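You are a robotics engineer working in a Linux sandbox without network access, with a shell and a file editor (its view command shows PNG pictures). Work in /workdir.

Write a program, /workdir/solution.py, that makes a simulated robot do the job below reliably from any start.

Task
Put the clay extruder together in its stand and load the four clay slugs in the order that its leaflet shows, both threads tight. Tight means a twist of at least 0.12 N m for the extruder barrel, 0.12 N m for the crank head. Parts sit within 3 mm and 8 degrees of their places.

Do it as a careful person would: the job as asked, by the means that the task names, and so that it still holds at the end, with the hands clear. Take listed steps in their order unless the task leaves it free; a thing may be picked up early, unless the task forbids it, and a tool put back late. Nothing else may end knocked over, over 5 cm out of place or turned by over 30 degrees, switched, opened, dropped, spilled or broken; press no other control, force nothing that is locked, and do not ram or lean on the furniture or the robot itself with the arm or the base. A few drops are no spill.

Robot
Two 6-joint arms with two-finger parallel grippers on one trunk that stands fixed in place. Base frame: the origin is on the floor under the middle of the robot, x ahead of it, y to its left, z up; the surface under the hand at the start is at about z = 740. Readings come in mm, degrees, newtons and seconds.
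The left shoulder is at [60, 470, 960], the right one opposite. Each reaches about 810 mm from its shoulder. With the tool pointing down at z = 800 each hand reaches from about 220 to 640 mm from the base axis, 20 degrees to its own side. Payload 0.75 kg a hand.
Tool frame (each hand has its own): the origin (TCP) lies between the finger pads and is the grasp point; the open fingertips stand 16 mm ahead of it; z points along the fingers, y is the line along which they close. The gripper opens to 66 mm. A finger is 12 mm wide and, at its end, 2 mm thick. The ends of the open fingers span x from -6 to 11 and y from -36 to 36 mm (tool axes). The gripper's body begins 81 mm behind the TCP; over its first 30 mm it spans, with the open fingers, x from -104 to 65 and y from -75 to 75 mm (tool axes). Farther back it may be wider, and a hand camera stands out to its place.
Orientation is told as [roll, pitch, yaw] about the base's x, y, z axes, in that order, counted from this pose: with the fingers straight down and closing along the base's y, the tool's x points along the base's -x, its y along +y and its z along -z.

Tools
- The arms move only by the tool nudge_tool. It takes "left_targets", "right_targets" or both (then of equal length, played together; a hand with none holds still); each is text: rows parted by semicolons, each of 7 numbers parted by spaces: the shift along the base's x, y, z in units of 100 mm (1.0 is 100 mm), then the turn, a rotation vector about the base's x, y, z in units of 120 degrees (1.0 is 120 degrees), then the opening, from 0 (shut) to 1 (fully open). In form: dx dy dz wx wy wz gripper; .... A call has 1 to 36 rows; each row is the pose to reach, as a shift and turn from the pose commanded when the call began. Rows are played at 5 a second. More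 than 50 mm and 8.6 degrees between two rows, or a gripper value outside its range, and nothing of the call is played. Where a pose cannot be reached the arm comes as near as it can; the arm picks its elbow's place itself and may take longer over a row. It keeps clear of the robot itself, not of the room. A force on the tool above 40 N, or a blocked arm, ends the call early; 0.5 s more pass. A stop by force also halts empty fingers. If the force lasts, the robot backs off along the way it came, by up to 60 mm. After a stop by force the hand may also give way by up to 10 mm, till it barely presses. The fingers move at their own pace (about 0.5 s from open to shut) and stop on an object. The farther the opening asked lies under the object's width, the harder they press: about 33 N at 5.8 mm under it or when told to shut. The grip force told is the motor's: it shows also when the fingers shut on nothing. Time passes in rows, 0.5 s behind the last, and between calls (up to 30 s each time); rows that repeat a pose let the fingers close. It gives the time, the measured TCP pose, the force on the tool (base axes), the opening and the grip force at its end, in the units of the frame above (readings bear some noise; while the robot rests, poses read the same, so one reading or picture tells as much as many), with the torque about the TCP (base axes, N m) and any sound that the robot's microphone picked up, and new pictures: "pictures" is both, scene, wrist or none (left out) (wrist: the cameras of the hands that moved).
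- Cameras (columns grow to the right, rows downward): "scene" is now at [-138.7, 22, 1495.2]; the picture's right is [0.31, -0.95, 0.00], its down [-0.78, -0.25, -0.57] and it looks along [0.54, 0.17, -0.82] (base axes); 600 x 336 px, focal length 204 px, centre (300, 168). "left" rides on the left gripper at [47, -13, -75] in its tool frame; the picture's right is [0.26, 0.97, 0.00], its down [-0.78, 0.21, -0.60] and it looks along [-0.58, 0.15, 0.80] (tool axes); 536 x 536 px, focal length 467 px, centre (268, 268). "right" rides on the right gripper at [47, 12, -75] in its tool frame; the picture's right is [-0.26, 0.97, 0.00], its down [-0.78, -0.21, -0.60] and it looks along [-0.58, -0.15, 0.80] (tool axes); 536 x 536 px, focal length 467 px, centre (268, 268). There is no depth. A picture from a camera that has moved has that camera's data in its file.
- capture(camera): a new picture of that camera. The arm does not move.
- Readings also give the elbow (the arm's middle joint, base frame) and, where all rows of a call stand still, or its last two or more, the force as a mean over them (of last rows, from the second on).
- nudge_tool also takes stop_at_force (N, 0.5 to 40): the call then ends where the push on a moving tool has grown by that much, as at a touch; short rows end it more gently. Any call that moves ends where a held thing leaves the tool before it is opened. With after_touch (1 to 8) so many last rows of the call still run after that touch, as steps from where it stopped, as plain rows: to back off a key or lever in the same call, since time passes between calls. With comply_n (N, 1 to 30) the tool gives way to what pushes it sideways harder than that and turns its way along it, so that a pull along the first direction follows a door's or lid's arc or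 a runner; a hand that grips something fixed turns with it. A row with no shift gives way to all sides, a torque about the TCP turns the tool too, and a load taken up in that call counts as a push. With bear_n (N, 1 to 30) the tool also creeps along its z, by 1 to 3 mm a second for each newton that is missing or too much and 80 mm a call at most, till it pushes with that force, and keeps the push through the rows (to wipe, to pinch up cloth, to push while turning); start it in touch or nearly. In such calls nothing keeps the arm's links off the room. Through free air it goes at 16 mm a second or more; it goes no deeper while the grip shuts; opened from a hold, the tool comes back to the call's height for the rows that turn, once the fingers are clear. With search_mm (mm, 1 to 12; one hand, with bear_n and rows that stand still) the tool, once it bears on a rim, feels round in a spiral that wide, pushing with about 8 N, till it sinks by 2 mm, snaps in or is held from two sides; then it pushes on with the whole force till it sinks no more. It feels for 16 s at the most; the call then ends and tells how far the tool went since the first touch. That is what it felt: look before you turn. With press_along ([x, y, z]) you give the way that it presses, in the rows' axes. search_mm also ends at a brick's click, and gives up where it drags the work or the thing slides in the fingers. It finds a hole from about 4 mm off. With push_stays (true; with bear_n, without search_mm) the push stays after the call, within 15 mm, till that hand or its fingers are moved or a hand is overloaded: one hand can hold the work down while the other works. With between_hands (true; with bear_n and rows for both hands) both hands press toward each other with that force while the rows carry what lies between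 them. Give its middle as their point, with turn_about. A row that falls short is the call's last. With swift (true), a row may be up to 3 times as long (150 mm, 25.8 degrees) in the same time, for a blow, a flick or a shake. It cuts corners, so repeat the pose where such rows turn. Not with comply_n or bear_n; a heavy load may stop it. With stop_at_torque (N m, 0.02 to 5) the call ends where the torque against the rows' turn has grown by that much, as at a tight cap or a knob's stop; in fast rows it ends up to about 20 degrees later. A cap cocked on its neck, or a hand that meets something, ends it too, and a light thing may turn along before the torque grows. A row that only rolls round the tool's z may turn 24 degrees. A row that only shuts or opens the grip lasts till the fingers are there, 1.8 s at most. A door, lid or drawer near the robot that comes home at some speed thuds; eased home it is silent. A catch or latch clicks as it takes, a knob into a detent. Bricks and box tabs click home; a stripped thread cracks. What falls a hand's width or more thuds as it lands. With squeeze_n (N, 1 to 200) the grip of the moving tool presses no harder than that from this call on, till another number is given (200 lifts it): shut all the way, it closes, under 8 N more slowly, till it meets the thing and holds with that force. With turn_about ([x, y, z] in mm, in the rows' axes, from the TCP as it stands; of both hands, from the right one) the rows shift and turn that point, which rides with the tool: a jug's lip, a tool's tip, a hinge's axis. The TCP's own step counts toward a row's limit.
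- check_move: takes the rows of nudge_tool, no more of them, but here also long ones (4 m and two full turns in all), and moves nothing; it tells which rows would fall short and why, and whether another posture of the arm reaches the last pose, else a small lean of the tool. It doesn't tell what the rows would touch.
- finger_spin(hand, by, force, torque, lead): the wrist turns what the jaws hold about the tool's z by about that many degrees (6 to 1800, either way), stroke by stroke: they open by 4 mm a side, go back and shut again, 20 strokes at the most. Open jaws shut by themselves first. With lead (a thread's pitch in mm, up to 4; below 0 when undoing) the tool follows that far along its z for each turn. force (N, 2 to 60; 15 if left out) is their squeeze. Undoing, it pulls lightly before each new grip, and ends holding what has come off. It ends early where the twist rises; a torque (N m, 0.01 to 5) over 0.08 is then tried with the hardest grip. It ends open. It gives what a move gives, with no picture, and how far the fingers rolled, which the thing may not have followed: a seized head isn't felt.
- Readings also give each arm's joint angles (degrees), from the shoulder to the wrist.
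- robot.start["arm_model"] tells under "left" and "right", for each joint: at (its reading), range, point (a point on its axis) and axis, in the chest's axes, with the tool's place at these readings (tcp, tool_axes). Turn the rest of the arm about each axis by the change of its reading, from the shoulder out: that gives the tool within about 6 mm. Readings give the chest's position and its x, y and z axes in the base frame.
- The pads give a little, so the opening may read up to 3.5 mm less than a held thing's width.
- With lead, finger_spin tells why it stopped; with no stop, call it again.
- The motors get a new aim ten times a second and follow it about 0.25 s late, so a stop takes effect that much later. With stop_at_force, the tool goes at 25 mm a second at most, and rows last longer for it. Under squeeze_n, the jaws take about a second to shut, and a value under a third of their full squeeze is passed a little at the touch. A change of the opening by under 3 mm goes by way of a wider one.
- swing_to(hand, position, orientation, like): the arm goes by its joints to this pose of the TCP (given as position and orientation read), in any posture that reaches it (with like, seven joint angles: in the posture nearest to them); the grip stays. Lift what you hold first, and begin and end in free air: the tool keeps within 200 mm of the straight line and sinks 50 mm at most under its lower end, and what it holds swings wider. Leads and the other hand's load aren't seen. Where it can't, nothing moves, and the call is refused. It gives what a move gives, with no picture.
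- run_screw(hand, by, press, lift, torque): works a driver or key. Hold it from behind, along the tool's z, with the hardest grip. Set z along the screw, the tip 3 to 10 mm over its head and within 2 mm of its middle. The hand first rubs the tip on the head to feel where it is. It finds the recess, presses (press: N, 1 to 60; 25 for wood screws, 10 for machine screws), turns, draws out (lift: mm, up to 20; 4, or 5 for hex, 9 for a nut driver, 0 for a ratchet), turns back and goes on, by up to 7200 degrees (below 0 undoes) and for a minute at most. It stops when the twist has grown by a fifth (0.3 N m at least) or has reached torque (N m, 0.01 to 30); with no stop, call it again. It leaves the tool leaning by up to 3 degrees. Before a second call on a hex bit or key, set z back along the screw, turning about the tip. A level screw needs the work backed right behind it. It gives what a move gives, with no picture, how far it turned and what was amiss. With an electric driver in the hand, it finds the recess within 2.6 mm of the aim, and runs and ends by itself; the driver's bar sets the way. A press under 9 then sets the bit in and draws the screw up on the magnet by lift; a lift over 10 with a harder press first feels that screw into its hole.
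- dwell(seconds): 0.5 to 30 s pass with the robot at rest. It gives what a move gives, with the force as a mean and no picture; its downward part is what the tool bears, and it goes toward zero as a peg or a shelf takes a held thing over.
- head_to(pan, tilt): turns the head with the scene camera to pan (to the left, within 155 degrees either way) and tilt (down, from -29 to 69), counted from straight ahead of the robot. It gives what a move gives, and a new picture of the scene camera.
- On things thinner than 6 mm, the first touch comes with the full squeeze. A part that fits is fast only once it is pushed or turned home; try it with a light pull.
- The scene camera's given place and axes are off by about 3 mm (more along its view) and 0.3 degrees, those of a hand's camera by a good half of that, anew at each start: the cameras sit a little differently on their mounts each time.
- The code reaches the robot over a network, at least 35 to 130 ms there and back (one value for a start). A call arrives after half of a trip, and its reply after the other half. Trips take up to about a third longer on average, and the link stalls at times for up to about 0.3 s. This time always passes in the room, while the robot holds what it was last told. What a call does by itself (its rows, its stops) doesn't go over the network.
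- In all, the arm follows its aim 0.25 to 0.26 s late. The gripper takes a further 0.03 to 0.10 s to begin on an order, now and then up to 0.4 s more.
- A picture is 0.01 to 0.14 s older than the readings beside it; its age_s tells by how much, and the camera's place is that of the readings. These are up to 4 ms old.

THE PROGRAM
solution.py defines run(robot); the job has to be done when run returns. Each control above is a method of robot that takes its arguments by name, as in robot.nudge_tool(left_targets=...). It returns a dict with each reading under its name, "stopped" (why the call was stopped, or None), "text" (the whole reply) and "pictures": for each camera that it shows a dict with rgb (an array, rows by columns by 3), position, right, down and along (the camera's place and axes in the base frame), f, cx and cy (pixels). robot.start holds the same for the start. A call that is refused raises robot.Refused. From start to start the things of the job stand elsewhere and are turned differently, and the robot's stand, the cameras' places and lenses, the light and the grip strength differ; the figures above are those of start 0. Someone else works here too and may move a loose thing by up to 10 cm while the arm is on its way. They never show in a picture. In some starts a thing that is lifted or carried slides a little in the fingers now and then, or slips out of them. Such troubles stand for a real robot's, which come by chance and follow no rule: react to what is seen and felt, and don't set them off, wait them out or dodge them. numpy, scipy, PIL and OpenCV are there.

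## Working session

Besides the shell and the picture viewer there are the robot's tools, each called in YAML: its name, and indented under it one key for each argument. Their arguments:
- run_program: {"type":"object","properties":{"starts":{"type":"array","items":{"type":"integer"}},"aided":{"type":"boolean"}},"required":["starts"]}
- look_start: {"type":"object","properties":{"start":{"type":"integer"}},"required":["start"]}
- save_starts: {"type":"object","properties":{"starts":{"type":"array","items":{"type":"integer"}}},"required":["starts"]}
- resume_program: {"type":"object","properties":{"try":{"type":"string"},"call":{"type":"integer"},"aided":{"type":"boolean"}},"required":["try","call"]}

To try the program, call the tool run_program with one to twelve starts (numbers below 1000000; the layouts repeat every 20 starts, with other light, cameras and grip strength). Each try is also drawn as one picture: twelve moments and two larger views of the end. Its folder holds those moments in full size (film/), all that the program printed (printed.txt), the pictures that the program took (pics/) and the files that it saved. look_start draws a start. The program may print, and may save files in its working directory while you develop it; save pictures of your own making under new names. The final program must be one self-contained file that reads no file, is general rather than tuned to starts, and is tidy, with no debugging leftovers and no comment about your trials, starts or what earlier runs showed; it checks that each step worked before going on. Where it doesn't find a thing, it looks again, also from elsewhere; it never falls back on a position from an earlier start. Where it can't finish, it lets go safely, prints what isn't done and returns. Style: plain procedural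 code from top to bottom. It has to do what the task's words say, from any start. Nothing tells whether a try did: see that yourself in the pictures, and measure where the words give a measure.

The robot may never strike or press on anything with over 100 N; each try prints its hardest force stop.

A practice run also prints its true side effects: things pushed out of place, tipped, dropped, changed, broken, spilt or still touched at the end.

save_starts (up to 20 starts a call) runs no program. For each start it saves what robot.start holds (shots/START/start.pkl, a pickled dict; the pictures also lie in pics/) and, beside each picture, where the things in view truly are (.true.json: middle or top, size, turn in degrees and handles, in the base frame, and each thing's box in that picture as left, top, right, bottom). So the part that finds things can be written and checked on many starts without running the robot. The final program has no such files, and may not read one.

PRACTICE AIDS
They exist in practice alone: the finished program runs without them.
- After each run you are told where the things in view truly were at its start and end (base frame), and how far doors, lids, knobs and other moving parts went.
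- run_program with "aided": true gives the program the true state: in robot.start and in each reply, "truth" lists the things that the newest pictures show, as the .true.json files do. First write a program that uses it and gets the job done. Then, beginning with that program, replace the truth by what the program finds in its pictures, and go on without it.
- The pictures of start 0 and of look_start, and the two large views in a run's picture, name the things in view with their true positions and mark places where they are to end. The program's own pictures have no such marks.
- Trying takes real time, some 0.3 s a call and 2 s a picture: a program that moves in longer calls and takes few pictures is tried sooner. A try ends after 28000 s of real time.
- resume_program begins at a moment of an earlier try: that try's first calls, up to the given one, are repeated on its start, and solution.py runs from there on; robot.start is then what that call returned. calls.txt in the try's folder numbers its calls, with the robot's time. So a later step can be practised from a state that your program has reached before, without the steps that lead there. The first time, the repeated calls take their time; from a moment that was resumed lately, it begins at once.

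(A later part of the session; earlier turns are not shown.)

View /workdir/view/tmp.png

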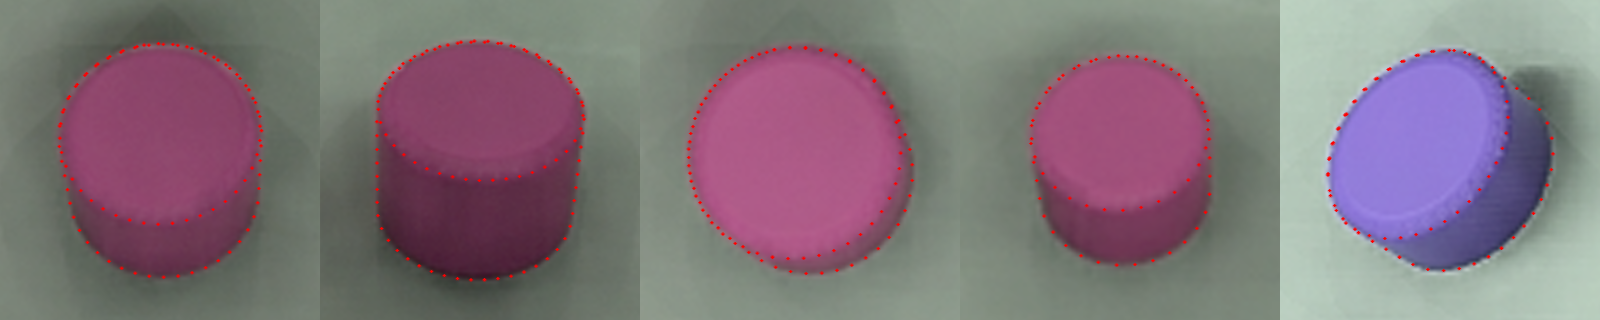

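```bash
cd /workdir && ls -la . dev dev/src runs && cat dev/build.py && cat dev/src/00_head.py dev/src/10_parts.py
```

```text
.:
total 60
drwxr-xr-x  8 agent agent  4096 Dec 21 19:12 .
drwxr-xr-x 22 root  root   4096 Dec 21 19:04 ..
drwxr-xr-x  3 agent agent  4096 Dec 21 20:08 dev
drwxr-xr-x  2 agent agent  4096 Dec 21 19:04 pics
drwxr-xr-x 13 agent agent  4096 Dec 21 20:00 runs
drwxr-xr-x 22 agent agent  4096 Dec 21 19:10 shots
-rw-r--r--  1 agent agent 27763 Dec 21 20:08 solution.py
drwxr-xr-x  3 agent agent  4096 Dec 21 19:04 start0
drwxr-xr-x  2 agent agent  4096 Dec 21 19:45 view

dev:
total 196
drwxr-xr-x 3 agent agent  4096 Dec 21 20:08 .
drwxr-xr-x 8 agent agent  4096 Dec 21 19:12 ..
-rw-r--r-- 1 agent agent   584 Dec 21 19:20 an1.py
-rw-r--r-- 1 agent agent   555 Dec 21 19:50 an2.py
-rw-r--r-- 1 agent agent  1750 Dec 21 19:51 an3.py
-rw-r--r-- 1 agent agent  1268 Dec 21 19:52 an4.py
-rw-r--r-- 1 agent agent  1140 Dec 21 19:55 an5.py
-rw-r--r-- 1 agent agent  1507 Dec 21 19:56 an6.py
-rw-r--r-- 1 agent agent  1739 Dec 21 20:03 an7.py
-rw-r--r-- 1 agent agent  1476 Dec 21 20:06 an8.py
-rw-r--r-- 1 agent agent   820 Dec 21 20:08 an9.py
-rw-r--r-- 1 agent agent   269 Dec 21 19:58 build.py
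-rw-r--r-- 1 agent agent  1065 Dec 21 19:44 calfit.py
-rw-r--r-- 1 agent agent 36888 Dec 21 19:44 calib.pkl
-rw-r--r-- 1 agent agent   922 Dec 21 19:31 crop.py
-rw-r--r-- 1 agent agent   445 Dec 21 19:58 e_survey.py
-rw-r--r-- 1 agent agent  1545 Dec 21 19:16 exp1.py
-rw-r--r-- 1 agent agent  2879 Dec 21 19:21 exp2.py
-rw-r--r-- 1 agent agent  3190 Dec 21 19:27 exp3.py
-rw-r--r-- 1 agent agent  1598 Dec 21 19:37 fing.py
-rw-r--r-- 1 agent agent  1497 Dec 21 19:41 fingerfit.py
-rw-r--r-- 1 agent agent  2006 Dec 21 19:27 kin.py
-rw-r--r-- 1 agent agent   578 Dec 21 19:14 mont.py
-rw-r--r-- 1 agent agent  2179 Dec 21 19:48 partfit.py
-rw-r--r-- 1 agent agent  2792 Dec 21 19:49 partfit2.py
-rw-r--r-- 1 agent agent  1261 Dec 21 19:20 plot.py
-rw-r--r-- 1 agent agent  3688 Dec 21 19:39 shapefit.py
-rw-r--r-- 1 agent agent   528 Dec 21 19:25 show.py
drwxr-xr-x 2 agent agent  4096 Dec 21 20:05 src
-rw-r--r-- 1 agent agent  4285 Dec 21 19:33 standfit.py
-rw-r--r-- 1 agent agent  2735 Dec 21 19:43 standfit2.py
-rw-r--r-- 1 agent agent 12791 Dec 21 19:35 standposes.pkl
-rw-r--r-- 1 agent agent  1105 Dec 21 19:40 t.py
-rw-r--r-- 1 agent agent  1855 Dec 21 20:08 t_scene.py
-rw-r--r-- 1 agent agent   836 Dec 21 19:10 table.py
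-rw-r--r-- 1 agent agent  2942 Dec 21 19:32 vis0.py

dev/src:
total 40
drwxr-xr-x 2 agent agent 4096 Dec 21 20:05 .
drwxr-xr-x 3 agent agent 4096 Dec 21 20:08 ..
-rw-r--r-- 1 agent agent 3456 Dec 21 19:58 00_head.py
-rw-r--r-- 1 agent agent 3346 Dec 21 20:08 10_parts.py
-rw-r--r-- 1 agent agent 7085 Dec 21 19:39 20_fit.py
-rw-r--r-- 1 agent agent 7542 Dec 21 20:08 25_spot.py
-rw-r--r-- 1 agent agent 6334 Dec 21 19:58 30_arm.py

runs:
total 52
drwxr-xr-x 13 agent agent 4096 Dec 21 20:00 .
drwxr-xr-x  8 agent agent 4096 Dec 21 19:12 ..
drwxr-xr-x  3 agent agent 4096 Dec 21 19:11 002_start1
drwxr-xr-x  4 agent agent 4096 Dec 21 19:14 003_start0
drwxr-xr-x  4 agent agent 4096 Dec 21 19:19 004_start0
drwxr-xr-x  4 agent agent 4096 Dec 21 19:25 005_start11
drwxr-xr-x  4 agent agent 4096 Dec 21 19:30 006_start0
drwxr-xr-x  4 agent agent 4096 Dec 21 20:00 007_start12
drwxr-xr-x  4 agent agent 4096 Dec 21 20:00 007_start16
drwxr-xr-x  4 agent agent 4096 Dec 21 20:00 007_start18
drwxr-xr-x  4 agent agent 4096 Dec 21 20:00 007_start2
drwxr-xr-x  4 agent agent 4096 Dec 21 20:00 007_start3
drwxr-xr-x  4 agent agent 4096 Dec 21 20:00 007_start7
import sys,glob
src=''.join(open(f).read() for f in sorted(glob.glob('/workdir/dev/src/*.py')))
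for extra in sys.argv[1:]: src+='\n\n'+open(extra).read()
open('/workdir/solution.py','w').write(src)
compile(src,'solution.py','exec');print(len(src.splitlines()),'lines')
"""Put the clay extruder together in its stand, load the slugs, and tighten both threads.

Lengths are in mm and angles in degrees. A pose is a rotation matrix R and a position p.
The arms are soft and their readings are off, so every target is measured with the hand's own
camera, by fitting the known shapes to its picture, and the hand is then steered to it in small steps.
"""
import itertools

import cv2
import numpy as np
from scipy.spatial import ConvexHull
from scipy.spatial.transform import Rotation

TABLE = 740.0
UP = np.array([0.0, 0.0, 1.0])
DOWN = np.diag([-1.0, 1.0, -1.0])


class Trouble(Exception):
    """A step did not work."""


# ---------------------------------------------------------------- geometry

def turn(vector):
    """The rotation matrix of a rotation vector."""
    return cv2.Rodrigues(np.radians(np.asarray(vector, float)))[0]


def turn_of(matrix):
    """The rotation vector of a rotation matrix."""
    return Rotation.from_matrix(matrix).as_rotvec(degrees=True)


def heading(vector):
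    return np.degrees(np.arctan2(vector[1], vector[0]))


def lean(R):
    """The angle between a frame's z axis and the vertical."""
    return np.degrees(np.arccos(np.clip(R[2, 2], -1, 1)))


def wrapped(angle, period=360.0):
    return (angle + period / 2) % period - period / 2


def pointing(yaw, tilt):
    """A tool orientation: fingers down, swung forward by tilt, then turned about the vertical by yaw."""
    return turn(UP * yaw) @ turn([0, -tilt, 0]) @ DOWN


def loop(radius, z, sides=36):
    """A closed level polygon round the z axis; with six sides, its flats face along x."""
    angles = (np.arange(sides + 1) + 0.5) * 2 * np.pi / sides
    radius = radius / np.cos(np.pi / sides) if sides == 6 else radius
    return np.c_[radius * np.cos(angles), radius * np.sin(angles), np.full(sides + 1, float(z))]


def lathe(profile, sides=36):
    """The corners of a convex solid with this profile of (radius, height) pairs."""
    return np.vstack([loop(radius, z, sides)[:-1] for radius, z in profile])


def cylinder(radius, low, high, bevel=0.0, sides=36):
    """The corners of an upright cylinder or prism with bevelled ends."""
    return lathe([(radius - bevel, low), (radius, low + bevel), (radius, high - bevel), (radius - bevel, high)], sides)


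def box(low, high, bevel=0.0):
    """The corners of a box with bevelled edges."""
    signs = np.array(list(itertools.product((-1, 1), repeat=3)))
    middle, half = (np.array(high) + low) / 2, (np.array(high) - low) / 2
    return np.vstack([middle + signs * (half - bevel + bevel * axis) for axis in np.eye(3)])


def make_shape(solids, creases=(), sunk=0.0):
    """A shape: convex solids, and lines on them that show as edges, up to `sunk` below their tops."""
    lowered = [np.c_[points[:, :2], np.minimum(points[:, 2], points[:, 2].max() - sunk)] for points in solids]
    planes = [np.unique(ConvexHull(points).equations.round(4), axis=0) for points in lowered]
    return dict(solids=list(solids), creases=list(creases), planes=planes)


def raised(shape, z):
    return dict(solids=[points + UP * z for points in shape["solids"]],
                creases=[points + UP * z for points in shape["creases"]],
                planes=[np.c_[planes[:, :3], planes[:, 3] - planes[:, 2] * z] for planes in shape["planes"]])


def joined(shapes):
    return {key: [item for shape in shapes for item in shape[key]] for key in ("solids", "creases", "planes")}


# ---------------------------------------------------------------- the things of the job

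STAND = make_shape([box([-54.6, -75, -1.1], [54.6, 75, 13.9], 1.4), lathe([(23.1, 35.8), (23.1, 50.75)], 6),
                    box([22, -14, 13], [46.6, 14, 51], 2)],
                   [loop(17.85, 50.75, 6), loop(16.4, 49.6, 6), loop(23.1, 50.75, 6)], 1.6)
NOZZLE = make_shape([cylinder(16, 0, 18, 0.9, 6)], [loop(13.15, 16.7), loop(14.4, 18)], 1.5)
DIE = make_shape([cylinder(12.3, 0, 4, 0.7)], [loop(2.7, 4, 4)], 0.5)
DIE_REST = make_shape([box([-25, -20, 0], [25, 20, 4.2], 0.5)])
BARREL = make_shape([cylinder(12.6, 0, 85, 0.9), cylinder(14.7, 50.2, 68.6)], [loop(10.9, 85), loop(14.7, 68.6)], 1.0)
SLUG = make_shape([cylinder(9.5, 0, 15, 1.0)], [loop(9.0, 14.6)], 1.2)
PISTON = make_shape([cylinder(9.6, 0, 16, 1.0)], [loop(8.7, 16)], 1.2)
CRANK = make_shape([cylinder(17, 0, 18.2, 1.0), cylinder(3.95, 17, 70, 0, 16), cylinder(6.4, 66.4, 79.4, 0.8, 20)]
                   + [cylinder(*size)[:, [0, 2, 1]] + UP * 73 for size in
                      ((2.65, -30, 30, 0, 12), (4.8, 27.6, 37, 1, 16), (4.8, -37, -27.6, 1, 16))])

# The leaflet's frame has its origin in the middle of its foot. A place on it is (0, to the left, up the page).
PAGE = turn([0, 30, 0])
LEAFLET = make_shape([box([0, -210, 2], [1, 210, 305]) @ PAGE.T],
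                     [np.array([[0, -106, 17], [0, -197, 17], [0, -197, 84], [0, -106, 84], [0, -106, 17]]) @ PAGE.T])
SLUG_ICONS = [(0, left, 175) for left in (110, 10, -90, -190)]

# Colours as tints: the logarithms of red to green, blue to green and brightness, against the background.
TINTS = dict(purple=(0.24, 0.73, -0.2), pink=(0.8, 0.5, -0.12), white=(0.09, 0.08, 0.3), black=(0, 0.03, -0.5),
             brass=(0.21, -0.47, -0.22), blue=(-0.48, 0.52, -0.4), brown=(0.31, -0.08, -0.33), teal=(-0.09, 0.06, -0.07))
SLUG_COLOURS = ("purple", "white", "pink", "black")

# marks: what shows from afar, as (colour or None for any, height, radius, weight).
# grip: the height on the part that goes between the pads, and how far ahead of the TCP the pads take it.
# period: the part may be gripped at every multiple of this angle, from `across` on; 0 for any angle.
PARTS = {
    "nozzle": dict(shape=NOZZLE, marks=[("blue", 11, 18, 1.0)], radius=19, height=18, width=32,
                   grip=(11.5, 16), period=60, across=30, squeeze=30),
    "die": dict(shape=DIE, marks=[("brown", 3, 26, 1.6)], radius=32, height=4, width=24.7,
                grip=(-0.3, 16), period=0, squeeze=15),
    "barrel": dict(shape=BARREL, radius=15, marks=[("black", 55, 14, 0.7), (None, 84, 12, 0.3), (None, 8, 13, 0.5),
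                                                   (None, -25, 10, -0.3)],
                   height=85, width=28, grip=(59, 7), period=0, squeeze=30),
    "piston": dict(shape=PISTON, marks=[("brass", 9, 11, 1.0)], radius=10, height=16, width=19.2,
                   grip=(9, 16), period=0, squeeze=20),
    "crank": dict(shape=CRANK, marks=[("blue", 9, 18, 0.8), (None, 45, 5, 0.5), (None, 73, 8, 0.3)], radius=37,
                  height=79, width=12.8, grip=(73, 9), period=180, across=90, squeeze=40),
}
PARTS.update({colour: dict(shape=SLUG, marks=[(colour, 9, 11, 1.0)], radius=10, height=15, width=19,
                           grip=(8.5, 16), period=0, squeeze=12) for colour in SLUG_COLOURS})
```

```bash
cd /workdir && cat dev/src/20_fit.py dev/src/25_spot.py
```

```text
# ---------------------------------------------------------------- fitting shapes to pictures

def project(view, points):
    """Pixel coordinates of base-frame points."""
    local = (np.asarray(points, float) - view["p"]) @ view["R"]
    return local[..., :2] / np.maximum(local[..., 2:], 1.0) * view["f"] + view["c"]


def at_height(view, pixels, z):
    """The base-frame points at height z that lie behind these pixels."""
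    flat = (np.asarray(pixels, float) - view["c"]) / view["f"]
    rays = np.concatenate([flat, np.ones_like(flat[..., :1])], -1) @ view["R"].T
    return view["p"] + rays * (z - view["p"][2]) / np.minimum(rays[..., 2:], -1e-3)


def sample(image, pixels):
    pixels = np.asarray(pixels, np.float32)
    return cv2.remap(image, pixels[..., 0], pixels[..., 1], cv2.INTER_LINEAR, borderMode=cv2.BORDER_REPLICATE)


def visible(view, pixels):
    """Which pixels lie inside the picture and are not covered by the hand or its load."""
    rows, columns = view["covered"].shape
    u, v = np.round(pixels).astype(int).T
    inside = (u > 3) & (v > 3) & (u < columns - 4) & (v < rows - 4)
    return inside & (view["covered"][np.clip(v, 0, rows - 1), np.clip(u, 0, columns - 1)] == 0)


def outlines(view, shape, R, p):
    """The lines of a shape that may show as edges: each solid's silhouette, then the creases."""
    lines = []
    for points in shape["solids"]:
        order = cv2.convexHull(project(view, points @ R.T + p).astype(np.float32), returnPoints=False)[:, 0]
        lines.append(points[np.append(order, order[0])])
    return lines + shape["creases"]


def edge_points(view, shape, R, p, spacing=4.0):
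    """Visible points along a shape's edges: in its own frame, in pixels, their normals, and their lines."""
    points, normals, owners = [], [], []
    for owner, line in enumerate(outlines(view, shape, R, p)):
        steps = np.diff(project(view, line @ R.T + p), axis=0)
        lengths = np.linalg.norm(steps, axis=1) + 1e-9
        ends = np.cumsum(lengths)
        along = np.arange(spacing / 2, min(ends[-1], 4000.0), spacing)
        k = np.searchsorted(ends, along)
        points.append(line[k + 1] - (line[k + 1] - line[k]) * ((ends[k] - along) / lengths[k])[:, None])
        normals.append(steps[k][:, ::-1] * [1, -1] / lengths[k, None])
        owners.append(np.full(len(k), owner))
    points, normals, owners = np.vstack(points), np.vstack(normals), np.concatenate(owners)
    pixels = project(view, points @ R.T + p)
    keep = visible(view, pixels)
    points, pixels, normals, owners = points[keep], pixels[keep], normals[keep], owners[keep]
    to_eye = R.T @ (view["p"] - p) - points
    keep = np.ones(len(points), bool)
    for planes in shape["planes"]:
        facing = to_eye @ planes[:, :3].T
        cross = -(points @ planes[:, :3].T + planes[:, 3] + 0.15) / np.where(np.abs(facing) < 1e-9, 1e-9, facing)
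        keep &= np.where(facing < 0, cross, 0).max(1).clip(0) >= np.where(facing >= 0, cross, 1).min(1)
    return points[keep], pixels[keep], normals[keep], owners[keep]


def edge_profiles(view, pixels, normals, reach):
    """Offsets along each normal, and how clear an edge lies at each of them (0 to 1)."""
    offsets = np.arange(-reach - 1.5, reach + 1.6, 0.5)
    line = pixels[:, None] + offsets[None, :, None] * normals[:, None]
    sideways = normals[:, None, ::-1] * [1, -1]
    colour = sum(sample(view["smooth"], line + k * sideways) for k in (-1.5, 0.0, 1.5)) / 3
    change = np.linalg.norm(colour[:, 4:] - colour[:, :-4], axis=2)
    before, middle, after = change[:, :-2], change[:, 1:-1], change[:, 2:]
    peak = (middle >= before) & (middle > after)
    shift = 0.25 * (before - after) / np.minimum(before - 2 * middle + after, -1e-6)
    contrast = middle / (colour[:, 3:-3].mean(2) + 25)
    return offsets[3:-3] + np.where(peak, shift, 0), peak * contrast ** 2 / (contrast ** 2 + 0.12 ** 2)


def best_shift(view, pixels, normals, reach):
    """The shift in pixels that lays the most edge points on edges."""
    offsets, clear = edge_profiles(view, pixels, normals, int(reach * 1.5))
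    clear = cv2.GaussianBlur(clear.astype(np.float32), (11, 1), 2.5)
    grid = np.arange(-reach, reach + 0.1, 1.5)
    shifts = np.stack(np.meshgrid(grid, grid), -1).reshape(-1, 2)
    index = np.round(shifts @ normals.T * 2 + (clear.shape[1] - 1) / 2).astype(int)
    score = clear[np.arange(len(pixels)), index.clip(0, clear.shape[1] - 1)].sum(1)
    return shifts[np.argmax(score * (1 - 0.1 * (shifts ** 2).sum(1) / reach ** 2))]


def fit_shape(view, shape, R, p, spread, search=0):
    """Move a shape from the pose R, p until its edges lie on those of the picture.

    spread: how far the pose may be off (mm along, then degrees about, the base axes).
    search: how many pixels off it may be at first.
    Gives the pose, the share of edge points that met an edge, their number, and the covariance.
    """
    R_given, p_given = R, np.array(p, float)
    p = p_given.copy()
    prior = np.diag(1.0 / np.maximum(spread, 1e-3) ** 2)
    result = dict(R=R, p=p, share=0.0, count=0, cov=np.linalg.inv(prior))
    for reach, widths in ((search, ()), (8, (4, 3, 2)), (5, (2, 1.5, 1)), (3, (1, 0.8, 0.7))):
        points, pixels, normals, _ = edge_points(view, shape, R, p)
        if len(points) < 12:
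            return result
        if not widths:
            if reach:
                depth = (p - view["p"]) @ view["R"][:, 2]
                p = p + view["R"][:, :2] @ best_shift(view, pixels, normals, reach) * depth / view["f"]
            continue
        offsets, clear = edge_profiles(view, pixels, normals, reach)
        for width in np.repeat(widths, 2):
            arms = points @ R.T
            local = (arms + p - view["p"]) @ view["R"]
            flat = local[:, :2] / local[:, 2:]
            moved = ((flat * view["f"] + view["c"] - pixels) * normals).sum(1)
            slope = np.c_[normals, -(flat * normals).sum(1)] * view["f"] / local[:, 2:] @ view["R"].T
            jacobian = np.c_[slope, np.radians(np.cross(arms, slope))]
            gaps = offsets - moved[:, None]
            match = clear * np.exp(-0.5 * (gaps / width) ** 2)
            total = match.sum(1) + 1e-9
            weight = total / (total + 0.25) / (4 * width ** 2)
            information = jacobian.T * weight @ jacobian + prior
            drift = np.r_[p - p_given, turn_of(R @ R_given.T)]
            step = np.linalg.solve(information, jacobian.T @ (weight * (match * gaps).sum(1) / total) - prior @ drift)
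            R, p = turn(step[3:]) @ R, p + step[:3]
    met = (clear * (np.abs(gaps) < 1.3)).max(1)
    return dict(R=R, p=p, share=float(np.minimum(2 * met, 1).mean()), count=len(points), cov=np.linalg.inv(information))


def cover(view, shape, R, p, margin=5):
    """Mark the part of the picture that a shape hides."""
    for points in shape["solids"]:
        hull = cv2.convexHull(project(view, points @ R.T + p).clip(-9000, 9000).astype(np.int32))
        cv2.fillConvexPoly(view["covered"], hull, 1)
        cv2.polylines(view["covered"], [hull], True, 1, 2 * margin)


# ---------------------------------------------------------------- finding things by their colours

CELL = 2.0
GRID = np.stack(np.meshgrid(np.arange(120, 780, CELL), np.arange(-560, 560, CELL), indexing="ij"), -1)


def make_view(picture):
    left, _, right = np.linalg.svd(np.array([picture["right"], picture["down"], picture["along"]]).T)
    rgb = np.asarray(picture["rgb"], np.float32)
    return dict(R=left @ right, p=np.array(picture["position"], float), f=picture["f"],
                c=np.array([picture["cx"], picture["cy"]]) - 0.5, smooth=cv2.GaussianBlur(rgb, (0, 0), 0.6),
                covered=np.zeros(rgb.shape[:2], np.uint8))


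def tints_of(colours, background):
    """Tints against a background colour. Darkness counts for less, since shade darkens everything."""
    red, green, blue = np.moveaxis(np.log((colours + 8) / (background + 8)), -1, 0)
    brightness = (red + green + blue) / 3
    return np.stack([red - green, blue - green, np.maximum(brightness, 0.35 * brightness)], -1).astype(np.float32)


def likeness(tints, colour):
    """How much of a colour each tint holds, from 0 to 1; for None, how much it stands out at all."""
    if colour is None:
        return np.clip(np.linalg.norm(tints, axis=-1) / 0.2 - 0.3, 0, 1)
    wanted = np.array(TINTS[colour], np.float32)
    along = tints @ wanted / (wanted @ wanted)
    across = np.linalg.norm(tints - along[..., None] * wanted, axis=-1)
    return np.clip(along, 0, 1) * np.exp(-(across / (0.05 + 0.3 * np.linalg.norm(wanted))) ** 2)


def from_above(view, image, height):
    """An image of this view redrawn over the grid, as it would be if all lay at this height over the table."""
    pixels = project(view, np.dstack([GRID, np.full(GRID.shape[:2], TABLE + height)]))
    seen = visible(view, pixels.reshape(-1, 2)).reshape(GRID.shape[:2])
    return sample(image, pixels), seen


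def table_tints(view, area):
    """The picture's tints against the table, whose colour is the usual one in this area of the grid."""
    colours, seen = from_above(view, view["smooth"], 0)
    colours = colours[seen & area] if (seen & area).any() else view["smooth"].reshape(-1, 3)
    return tints_of(view["smooth"], np.median(colours, axis=0))


def standing_out(view, image, height, radius):
    """For each grid cell, by how much an image is higher in a disc there than in the ring round it."""
    values, seen = from_above(view, image, height)
    steps = np.arange(-int((radius + 12) / CELL), int((radius + 12) / CELL) + 1) * CELL
    distance = np.hypot(*np.meshgrid(steps, steps))
    disc, ring = distance <= 0.8 * radius, (distance > radius + 4) & (distance <= radius + 12)
    return cv2.filter2D((values * seen).astype(np.float32), -1, disc / disc.sum() - ring / ring.sum())


def peaks(scores, least, count):
    """The highest separate peaks of a score over the grid, as (score, place on the table)."""
    tops = np.argwhere((scores > least) & (scores == cv2.dilate(scores, np.ones((13, 13), np.uint8))))
    found = [(float(scores[row, column]), np.append(GRID[row, column], TABLE)) for row, column in tops]
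    return sorted(found, key=lambda peak: -peak[0])[:count]


def work_area(stand, leaflet):
    """1 over the table round the stand, fading outwards; 0 at its socket and behind the leaflet's foot."""
    before_leaflet = (GRID - leaflet[1][:2]) @ leaflet[0][:2, 0] < -6
    local = np.abs((GRID - stand[1][:2]) @ stand[0][:2, :2])
    fading = np.clip(1 - np.maximum(local[..., 1] - 285, 0) / 150, 0.3, 1)
    return (fading * before_leaflet * (local.max(2) < 420) * (local.max(2) > 25)).astype(np.float32)


def spot(job, view, name):
    """Where the picture shows something like this part, as (score, place), the best first."""
    tints = table_tints(view, job["area"] == 1)
    scores = [weight * standing_out(view, likeness(tints, colour), height, radius)
              for colour, height, radius, weight in PARTS[name]["marks"]]
    return peaks(sum(scores) * (scores[0] > 0.06) * job["area"], 0.12, 4)


def find_stand(view):
    """The stand's pose from afar, or None."""
    teal = from_above(view, likeness(table_tints(view, np.abs(GRID - [420, 0]).max(2) < 170), "teal"), 14)[0]
    scores = 2 * cv2.blur(teal, (70, 50)) - cv2.blur(teal, (100, 80))
    fits = [fit_shape(view, STAND, turn(UP * yaw), place, [15, 15, 2, 0.2, 0.2, 10], 4)
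            for _, place in peaks(scores, 0.15, 2) for yaw in range(-45, 46, 15)]
    best = max(fits, key=lambda fit: fit["share"], default=None)
    return (turn(UP * heading(best["R"][:, 0])), np.append(best["p"][:2], TABLE)) if best and best["share"] > 0.45 else None


def find_leaflet(view, stand):
    """The pose of the leaflet behind the stand, or None. Its two dark green drawings tell it from others."""
    dark = [(0, left, up) for left in (-113, -128, -175, -190) for up in (24, 50, 77)] + [(0, 170, 215), (0, 130, 212)]
    paper = [(0, left, up) for left in (-98, -20, 20, 80, 120, 180) for up in (24, 50, 77)] + [(0, -130, 8), (0, -180, 8)]
    brightness = np.log(view["smooth"].mean(2) + 8)
    places = stand + np.array(list(itertools.product(range(80, 320, 5), range(-160, 160, 5), [0])))
    trials = []
    for R in (turn(UP * yaw) for yaw in range(-30, 31, 4)):
        light, shade = (sample(brightness, project(view, places[:, None] + np.array(marks) @ (R @ PAGE).T))
                        for marks in (paper, dark))
        scores = light.mean(1) - light.std(1) - shade.mean(1) - shade.std(1) / 2
        trials.append((scores.max(), R, places[scores.argmax()]))
    fits = [fit_shape(view, LEAFLET, R, p, [10, 10, 3, 0.3, 0.3, 4]) for _, R, p in sorted(trials, key=lambda t: -t[0])[:4]]
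    best = max(fits, key=lambda fit: fit["share"])
    return (best["R"], best["p"]) if best["share"] > 0.7 else None


def read_order(view, leaflet):
    """The slugs' colours as the leaflet's steps 5 to 8 show them, or None if that isn't clear."""
    R, p = leaflet

    def colours_at(places):
        return sample(view["smooth"], project(view, p + np.array(places) @ (R @ PAGE).T)[None])[0]

    patch = np.array(list(itertools.product([0], range(-5, 6), range(-5, 6))))
    shown = []
    for icon in SLUG_ICONS:
        paper = np.median(colours_at(patch + icon + [0, 5, -28]), axis=0)
        red, blue, brightness = tints_of(colours_at(patch + icon), paper).mean(0)
        shown.append("pink" if red > 0.17 else "purple" if blue > 0.13 else "black" if brightness < -0.17 else "white")
    return shown if sorted(shown) == sorted(SLUG_COLOURS) else None


def clutter(job, view):
    """Obstacles for whatever else stands about: low ones for small spots, high ones for larger dark things."""
    tints = table_tints(view, job["area"] == 1)
    spots = standing_out(view, likeness(tints, None), 8, 12) * (job["area"] > 0)
    found = [obstacle(place, 13, 17) for _, place in peaks(spots, 0.45, 40)]
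    dark, seen = from_above(view, (tints[..., 2] < -0.22).astype(np.uint8), 0)
    dark = cv2.morphologyEx(dark * seen, cv2.MORPH_OPEN, np.ones((5, 5), np.uint8))
    for column, row, width, depth, _ in cv2.connectedComponentsWithStats(dark)[2][1:]:
        size = np.array([depth, width]) * CELL
        if 60 < size.min() and size.max() < 170:
            found.append(obstacle(GRID[row, column] + size / 2, 0, 65, size / 2))
    return found


def obstacle(place, radius, height, half=(0, 0), yaw=0.0):
    """An upright box on the table, widened all round by a radius."""
    return np.array([place[0], place[1], yaw, half[0], half[1], radius, TABLE + height])
```

```bash
cd /workdir && cat dev/src/30_arm.py dev/e_survey.py dev/standfit2.py
```

```text
# ---------------------------------------------------------------- the arms

JOINT_AXES = np.eye(3)[[2, 1, 1, 0, 1, 0]]
LINK_TO_TOOL = np.array([[0.0, 0.0, 1.0], [0.0, 1.0, 0.0], [-1.0, 0.0, 0.0]])
FULL_OPENING = 66.0


def new_arm(start, side):
    model = start["arm_model"][side]
    shoulder, elbow, wrist, tool = (np.array(point) for point in
                                    (model["point"][1], model["point"][3], model["point"][5], model["tcp"]))
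    lengths = np.linalg.norm([elbow - shoulder, wrist - elbow, tool - wrist], axis=1)
    arm = dict(side=side, shoulder=shoulder + start["chest position"], lengths=lengths, offsets=np.zeros(6),
               asked=FULL_OPENING, camera=None, load=None)
    take_readings(arm, start)
    arm["aim"] = DOWN, arm["read"][1]
    return arm


def take_readings(arm, reply):
    side = arm["side"]
    R = Rotation.from_euler("xyz", reply[side + "_orientation"], degrees=True).as_matrix() @ DOWN
    arm.update(read=(R, np.array(reply[side + "_position"])), opening=reply[side + "_opening"], reply=reply)


def forward(arm, angles):
    """The tool's pose at these joint angles, and how it changes with each of them."""
    upper, fore, hand = arm["lengths"]
    R, p, axes, points = np.eye(3), arm["shoulder"], [], []
    for angle, axis, length in zip(angles, JOINT_AXES, (0, upper, fore, 0, hand, 0)):
        axes.append(R @ axis)
        points.append(p)
        R = R @ turn(axis * angle)
        p = p + R[:, 0] * length
    return R @ LINK_TO_TOOL, p, np.vstack([np.radians(np.cross(axes, p - points)).T, np.transpose(axes)])


def inverse(arm, R, p):
    """The joint angles for a pose, elbow up: swing, shoulder, elbow, forearm roll, wrist, hand roll."""
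    upper, fore, hand = arm["lengths"]
    wrist = p - hand * R[:, 2] - arm["shoulder"]
    reach = np.linalg.norm(wrist)
    cosines = [(a * a + reach ** 2 - b * b) / (2 * a * reach) for a, b in ((upper, fore), (fore, upper))]
    at_shoulder, at_wrist = np.degrees(np.arccos(np.clip(cosines, -1, 1)))
    rise = np.degrees(np.arcsin(wrist[2] / reach))
    rest = turn([0, rise - at_wrist, 0]) @ turn(-UP * heading(wrist)) @ R @ LINK_TO_TOOL.T
    return np.array([heading(wrist), -rise - at_shoulder, at_shoulder + at_wrist, heading([-rest[2, 0], rest[1, 0]]),
                     np.degrees(np.arccos(np.clip(rest[0, 0], -1, 1))), heading([rest[0, 2], rest[0, 1]])])


def slack(arm, R, p):
    """By how many degrees a pose keeps off a stretched elbow, a straight wrist and the joints' limits."""
    _, shoulder, elbow, forearm, wrist, hand = inverse(arm, R, p)
    return min(-12 - shoulder, elbow - 20, 150 - elbow, 85 - abs(forearm), wrist - 18, 120 - wrist, 168 - abs(hand))


def error_at(arm, R, p):
    """How far the tool truly lies from this reading: a shift and a rotation vector."""
    error = forward(arm, inverse(arm, R, p))[2] @ arm["offsets"]
    return error[:3], error[3:]


def tool_pose(arm):
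    """The tool's true pose, as far as the calibration tells it."""
    R, p = arm["read"]
    shift, twist = error_at(arm, R, p)
    return turn(twist) @ R, p + shift


def reading_for(arm, R, p):
    shift, twist = error_at(arm, R, p)
    return turn(-twist) @ R, p - shift


def play(job, arm, poses, opening=None, **options):
    """Command the tool through these poses, one a row. Gives why the robot stopped, or None."""
    arm["asked"] = arm["asked"] if opening is None else min(opening, FULL_OPENING)
    for first in range(0, len(poses), 36):
        R_aim, p_aim = arm["aim"]
        rows = [[*(p - p_aim) / 100, *turn_of(R @ R_aim.T) / 120, arm["asked"] / FULL_OPENING]
                for R, p in poses[first:first + 36]]
        targets = {arm["side"] + "_targets": "; ".join(" ".join(f"{value:.6f}" for value in row) for row in rows)}
        reply = job["robot"].nudge_tool(**targets, **options)
        take_readings(arm, reply)
        if reply["stopped"] or "out of reach" in reply["text"]:
            arm["aim"] = arm["read"]
            return reply["stopped"] or "out of reach"
        arm["aim"] = poses[first + len(rows) - 1]
    return None


def move(job, arm, poses, opening=None, **options):
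    """Play poses where nothing should stop the arm."""
    stopped = play(job, arm, poses, opening, **options)
    if stopped:
        raise Trouble(f"the {arm['side']} arm was stopped: {stopped}")


def spaced(pose_at, step):
    """Poses along a way from 0 to 1, eased at both ends, at most `step` mm and 8 degrees apart."""
    count = 1
    while True:
        shares = np.linspace(0, 1, count + 1)
        poses = [pose_at(share) for share in 0.4 * shares + 0.6 * shares ** 2 * (3 - 2 * shares)]
        longest = max(max(np.linalg.norm(q - p) / step, np.linalg.norm(turn_of(S @ R.T)) / 8)
                      for (R, p), (S, q) in zip(poses, poses[1:]))
        if longest <= 1:
            return poses[1:]
        count = int(count * longest) + 1


def straight(start, end, step=30.0):
    twist = turn_of(end[0] @ start[0].T)
    return spaced(lambda share: (turn(twist * share) @ start[0], start[1] + (end[1] - start[1]) * share), step)


def by_joints(arm, start, end, step=45.0):
    first, last = inverse(arm, *start), inverse(arm, *end)
    return spaced(lambda share: forward(arm, first + (last - first) * share)[:2], step)


def shift_by(job, arm, shift, step=30.0, **options):
    R, p = arm["aim"]
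    move(job, arm, straight((R, p), (R, p + shift), step), **options)


def steer(job, arm, R, p, near=0.5, level=1.0, point=np.zeros(3), tries=12):
    """Nudge the command until the tool has got to the pose, despite sag and friction.

    A point of the tool's frame has to come within `near` sideways and `level` in height.
    Gives the sideways distance that is left.
    """
    for remaining in range(tries, -1, -1):
        R_now, p_now = tool_pose(arm)
        miss, twist = p + R @ point - p_now - R_now @ point, turn_of(R @ R_now.T)
        aside = np.linalg.norm(miss[:2])
        if not remaining or (aside < near and abs(miss[2]) < level and np.linalg.norm(twist) < max(near, 0.8)):
            return aside
        if abs(miss[2]) < level / 2:
            miss[2] = 0
        R_aim, p_aim = arm["aim"]
        R_next = turn(twist) @ R_aim
        move(job, arm, straight(arm["aim"], (R_next, p_aim + miss + (R_aim - R_next) @ point), 12.0))
import pickle,time
def run(robot):
    job=dict(robot=robot);arms=[new_arm(robot.start,s) for s in('left','right')];t=time.time()
    for arm in arms:
        goal=(pointing(0,0),np.array([330,arm['shoulder'][1],1000.]))
        move(job,arm,by_joints(arm,arm['aim'],goal))
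    out=[]
    for pan,tilt in((0,45),(0,58)): out.append(robot.head_to(pan=pan,tilt=tilt))
    pickle.dump((robot.start,out),open('log.pkl','wb'));print(time.time()-t,t)
from shapefit import *
def fingers(op):
    f=np.array([[x,y,16] for x in(-2,8) for y in (0,1.75)]+[[x,y,-24] for x in(-15.9,15.9) for y in (3.7,19.5)]+[[x,y,-60] for x in(-28.4,23) for y in (7,35.5)])+[0,op/2,0]
    return make_shape([f,f*[1,-1,1]])
def handview(r,h):
    v=toolview(r,h);v['covered'][330:]=1;sh=fingers(r[h+'_opening'])
    f=fit_shape(v,sh,np.eye(3),np.zeros(3),np.array([1.7,1.7,1.7,.17,.17,.17]),20)
    v['covered'][:]=0;cover(v,sh,f['R'],f['p'])
    Rc,pc=f['R'].T@v['R'],f['R'].T@(v['p']-f['p'])
    R=Rof(r[h+'_orientation']);p=np.array(r[h+'_position'])
    v['R'],v['p']=R@Rc,R@pc+p;v['tool']=(R,p);v['q']=np.array(r[h+'_joint angles'])[JI]
    return v
def build(g):
    ring=lathe([(g['ao'],g['zb']),(g['ao'],g['zt'])],6)
    return make_shape([box([-g['pd'],-g['pw'],g['z0']],[g['pd'],g['pw'],g['pt']],g['pb']),ring,box([g['p0'],-g['py'],g['pt']-1],[g['px'],g['py'],g['pz']],g['qb'])],
       [loop(g['ac'],g['zt'],6),loop(g['ai'],g['zi'],6),loop(g['ao'],g['zt'],6)],1.6)
G=dict(ao=23,zb=36,zt=50.8,zi=49.5,pd=55,pw=75,pt=13.8,z0=0,pb=1.2,p0=22,py=14,px=46.5,pz=51,qb=1.6,ac=17.8,ai=16.4)
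def load():
    obs=[]
    old={(o['run'],o['i']):o for o in pickle.load(open('dev/standposes.pkl','rb'))}
    for run,O in (('006_start0',[425,-15,740]),('005_start11',[375,-65,740])):
        st,log=pickle.load(open(f'runs/{run}/log.pkl','rb'))
        for i,l in enumerate(log):
            if (run,i) in old and (l['tag']=='stand' or i in(16,30,48,70)) and (run,i)!=('005_start11',7):
                o=old[run,i];Rx=turn(o['x'][3:]).T;c=o['cam'][1]
                obs.append(dict(v=handview(l['r'],'right'),R=Rx,p=Rx@(np.array(O)-c-o['x'][:3])+c-[0,0,2.5],spread=np.array([20,20,20,5,5,5.]),run=run,i=i,O=np.array(O,float),st=st))
    return obs
if __name__=='__main__':
    obs=load();g=G
    for o in obs: f=fit_shape(o['v'],build(g),o['R'],o['p'],o['spread'],10);o['R'],o['p']=f['R'],f['p']
    for k in range(1):
        g=shapefit(obs,build,g,[k for k in g if k not in('pw','p0','pz')],(3,2,1.5,1,1) if k==0 else (1.5,1,1))
    D=[]
    for o in obs:
        f=max([fit_shape(o['v'],build(g),turn(e[3:])@o['R'],o['p']+e[:3],o['spread'],8) for e in np.random.randn(10,6)*[1,1,1,.8,.8,.8]],key=lambda f:f['share']);Rt,pt=o['v']['tool']
        tp=f['R'].T@(pt-f['p'])+o['O'];tR=f['R'].T@Rt
        if o['run'][2]=='5':print(o['i'],o['v']['q'].round(),(tp-pt).round(1),turn_of(tR@Rt.T).round(1),round(f['share'],2),f['count'],np.sqrt(np.diag(f['cov'])).round(2),'diff',np.linalg.norm(f['p']-o['p']).round(2),np.linalg.norm(turn_of(f['R']@o['R'].T)).round(2))
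        D.append(dict(run=o['run'],q=o['v']['q'],p=pt,R=Rt,tp=tp,tR=tR,m=kin.model(o['st'],'right')))
    pickle.dump(D,open('dev/calib.pkl','wb'))
```

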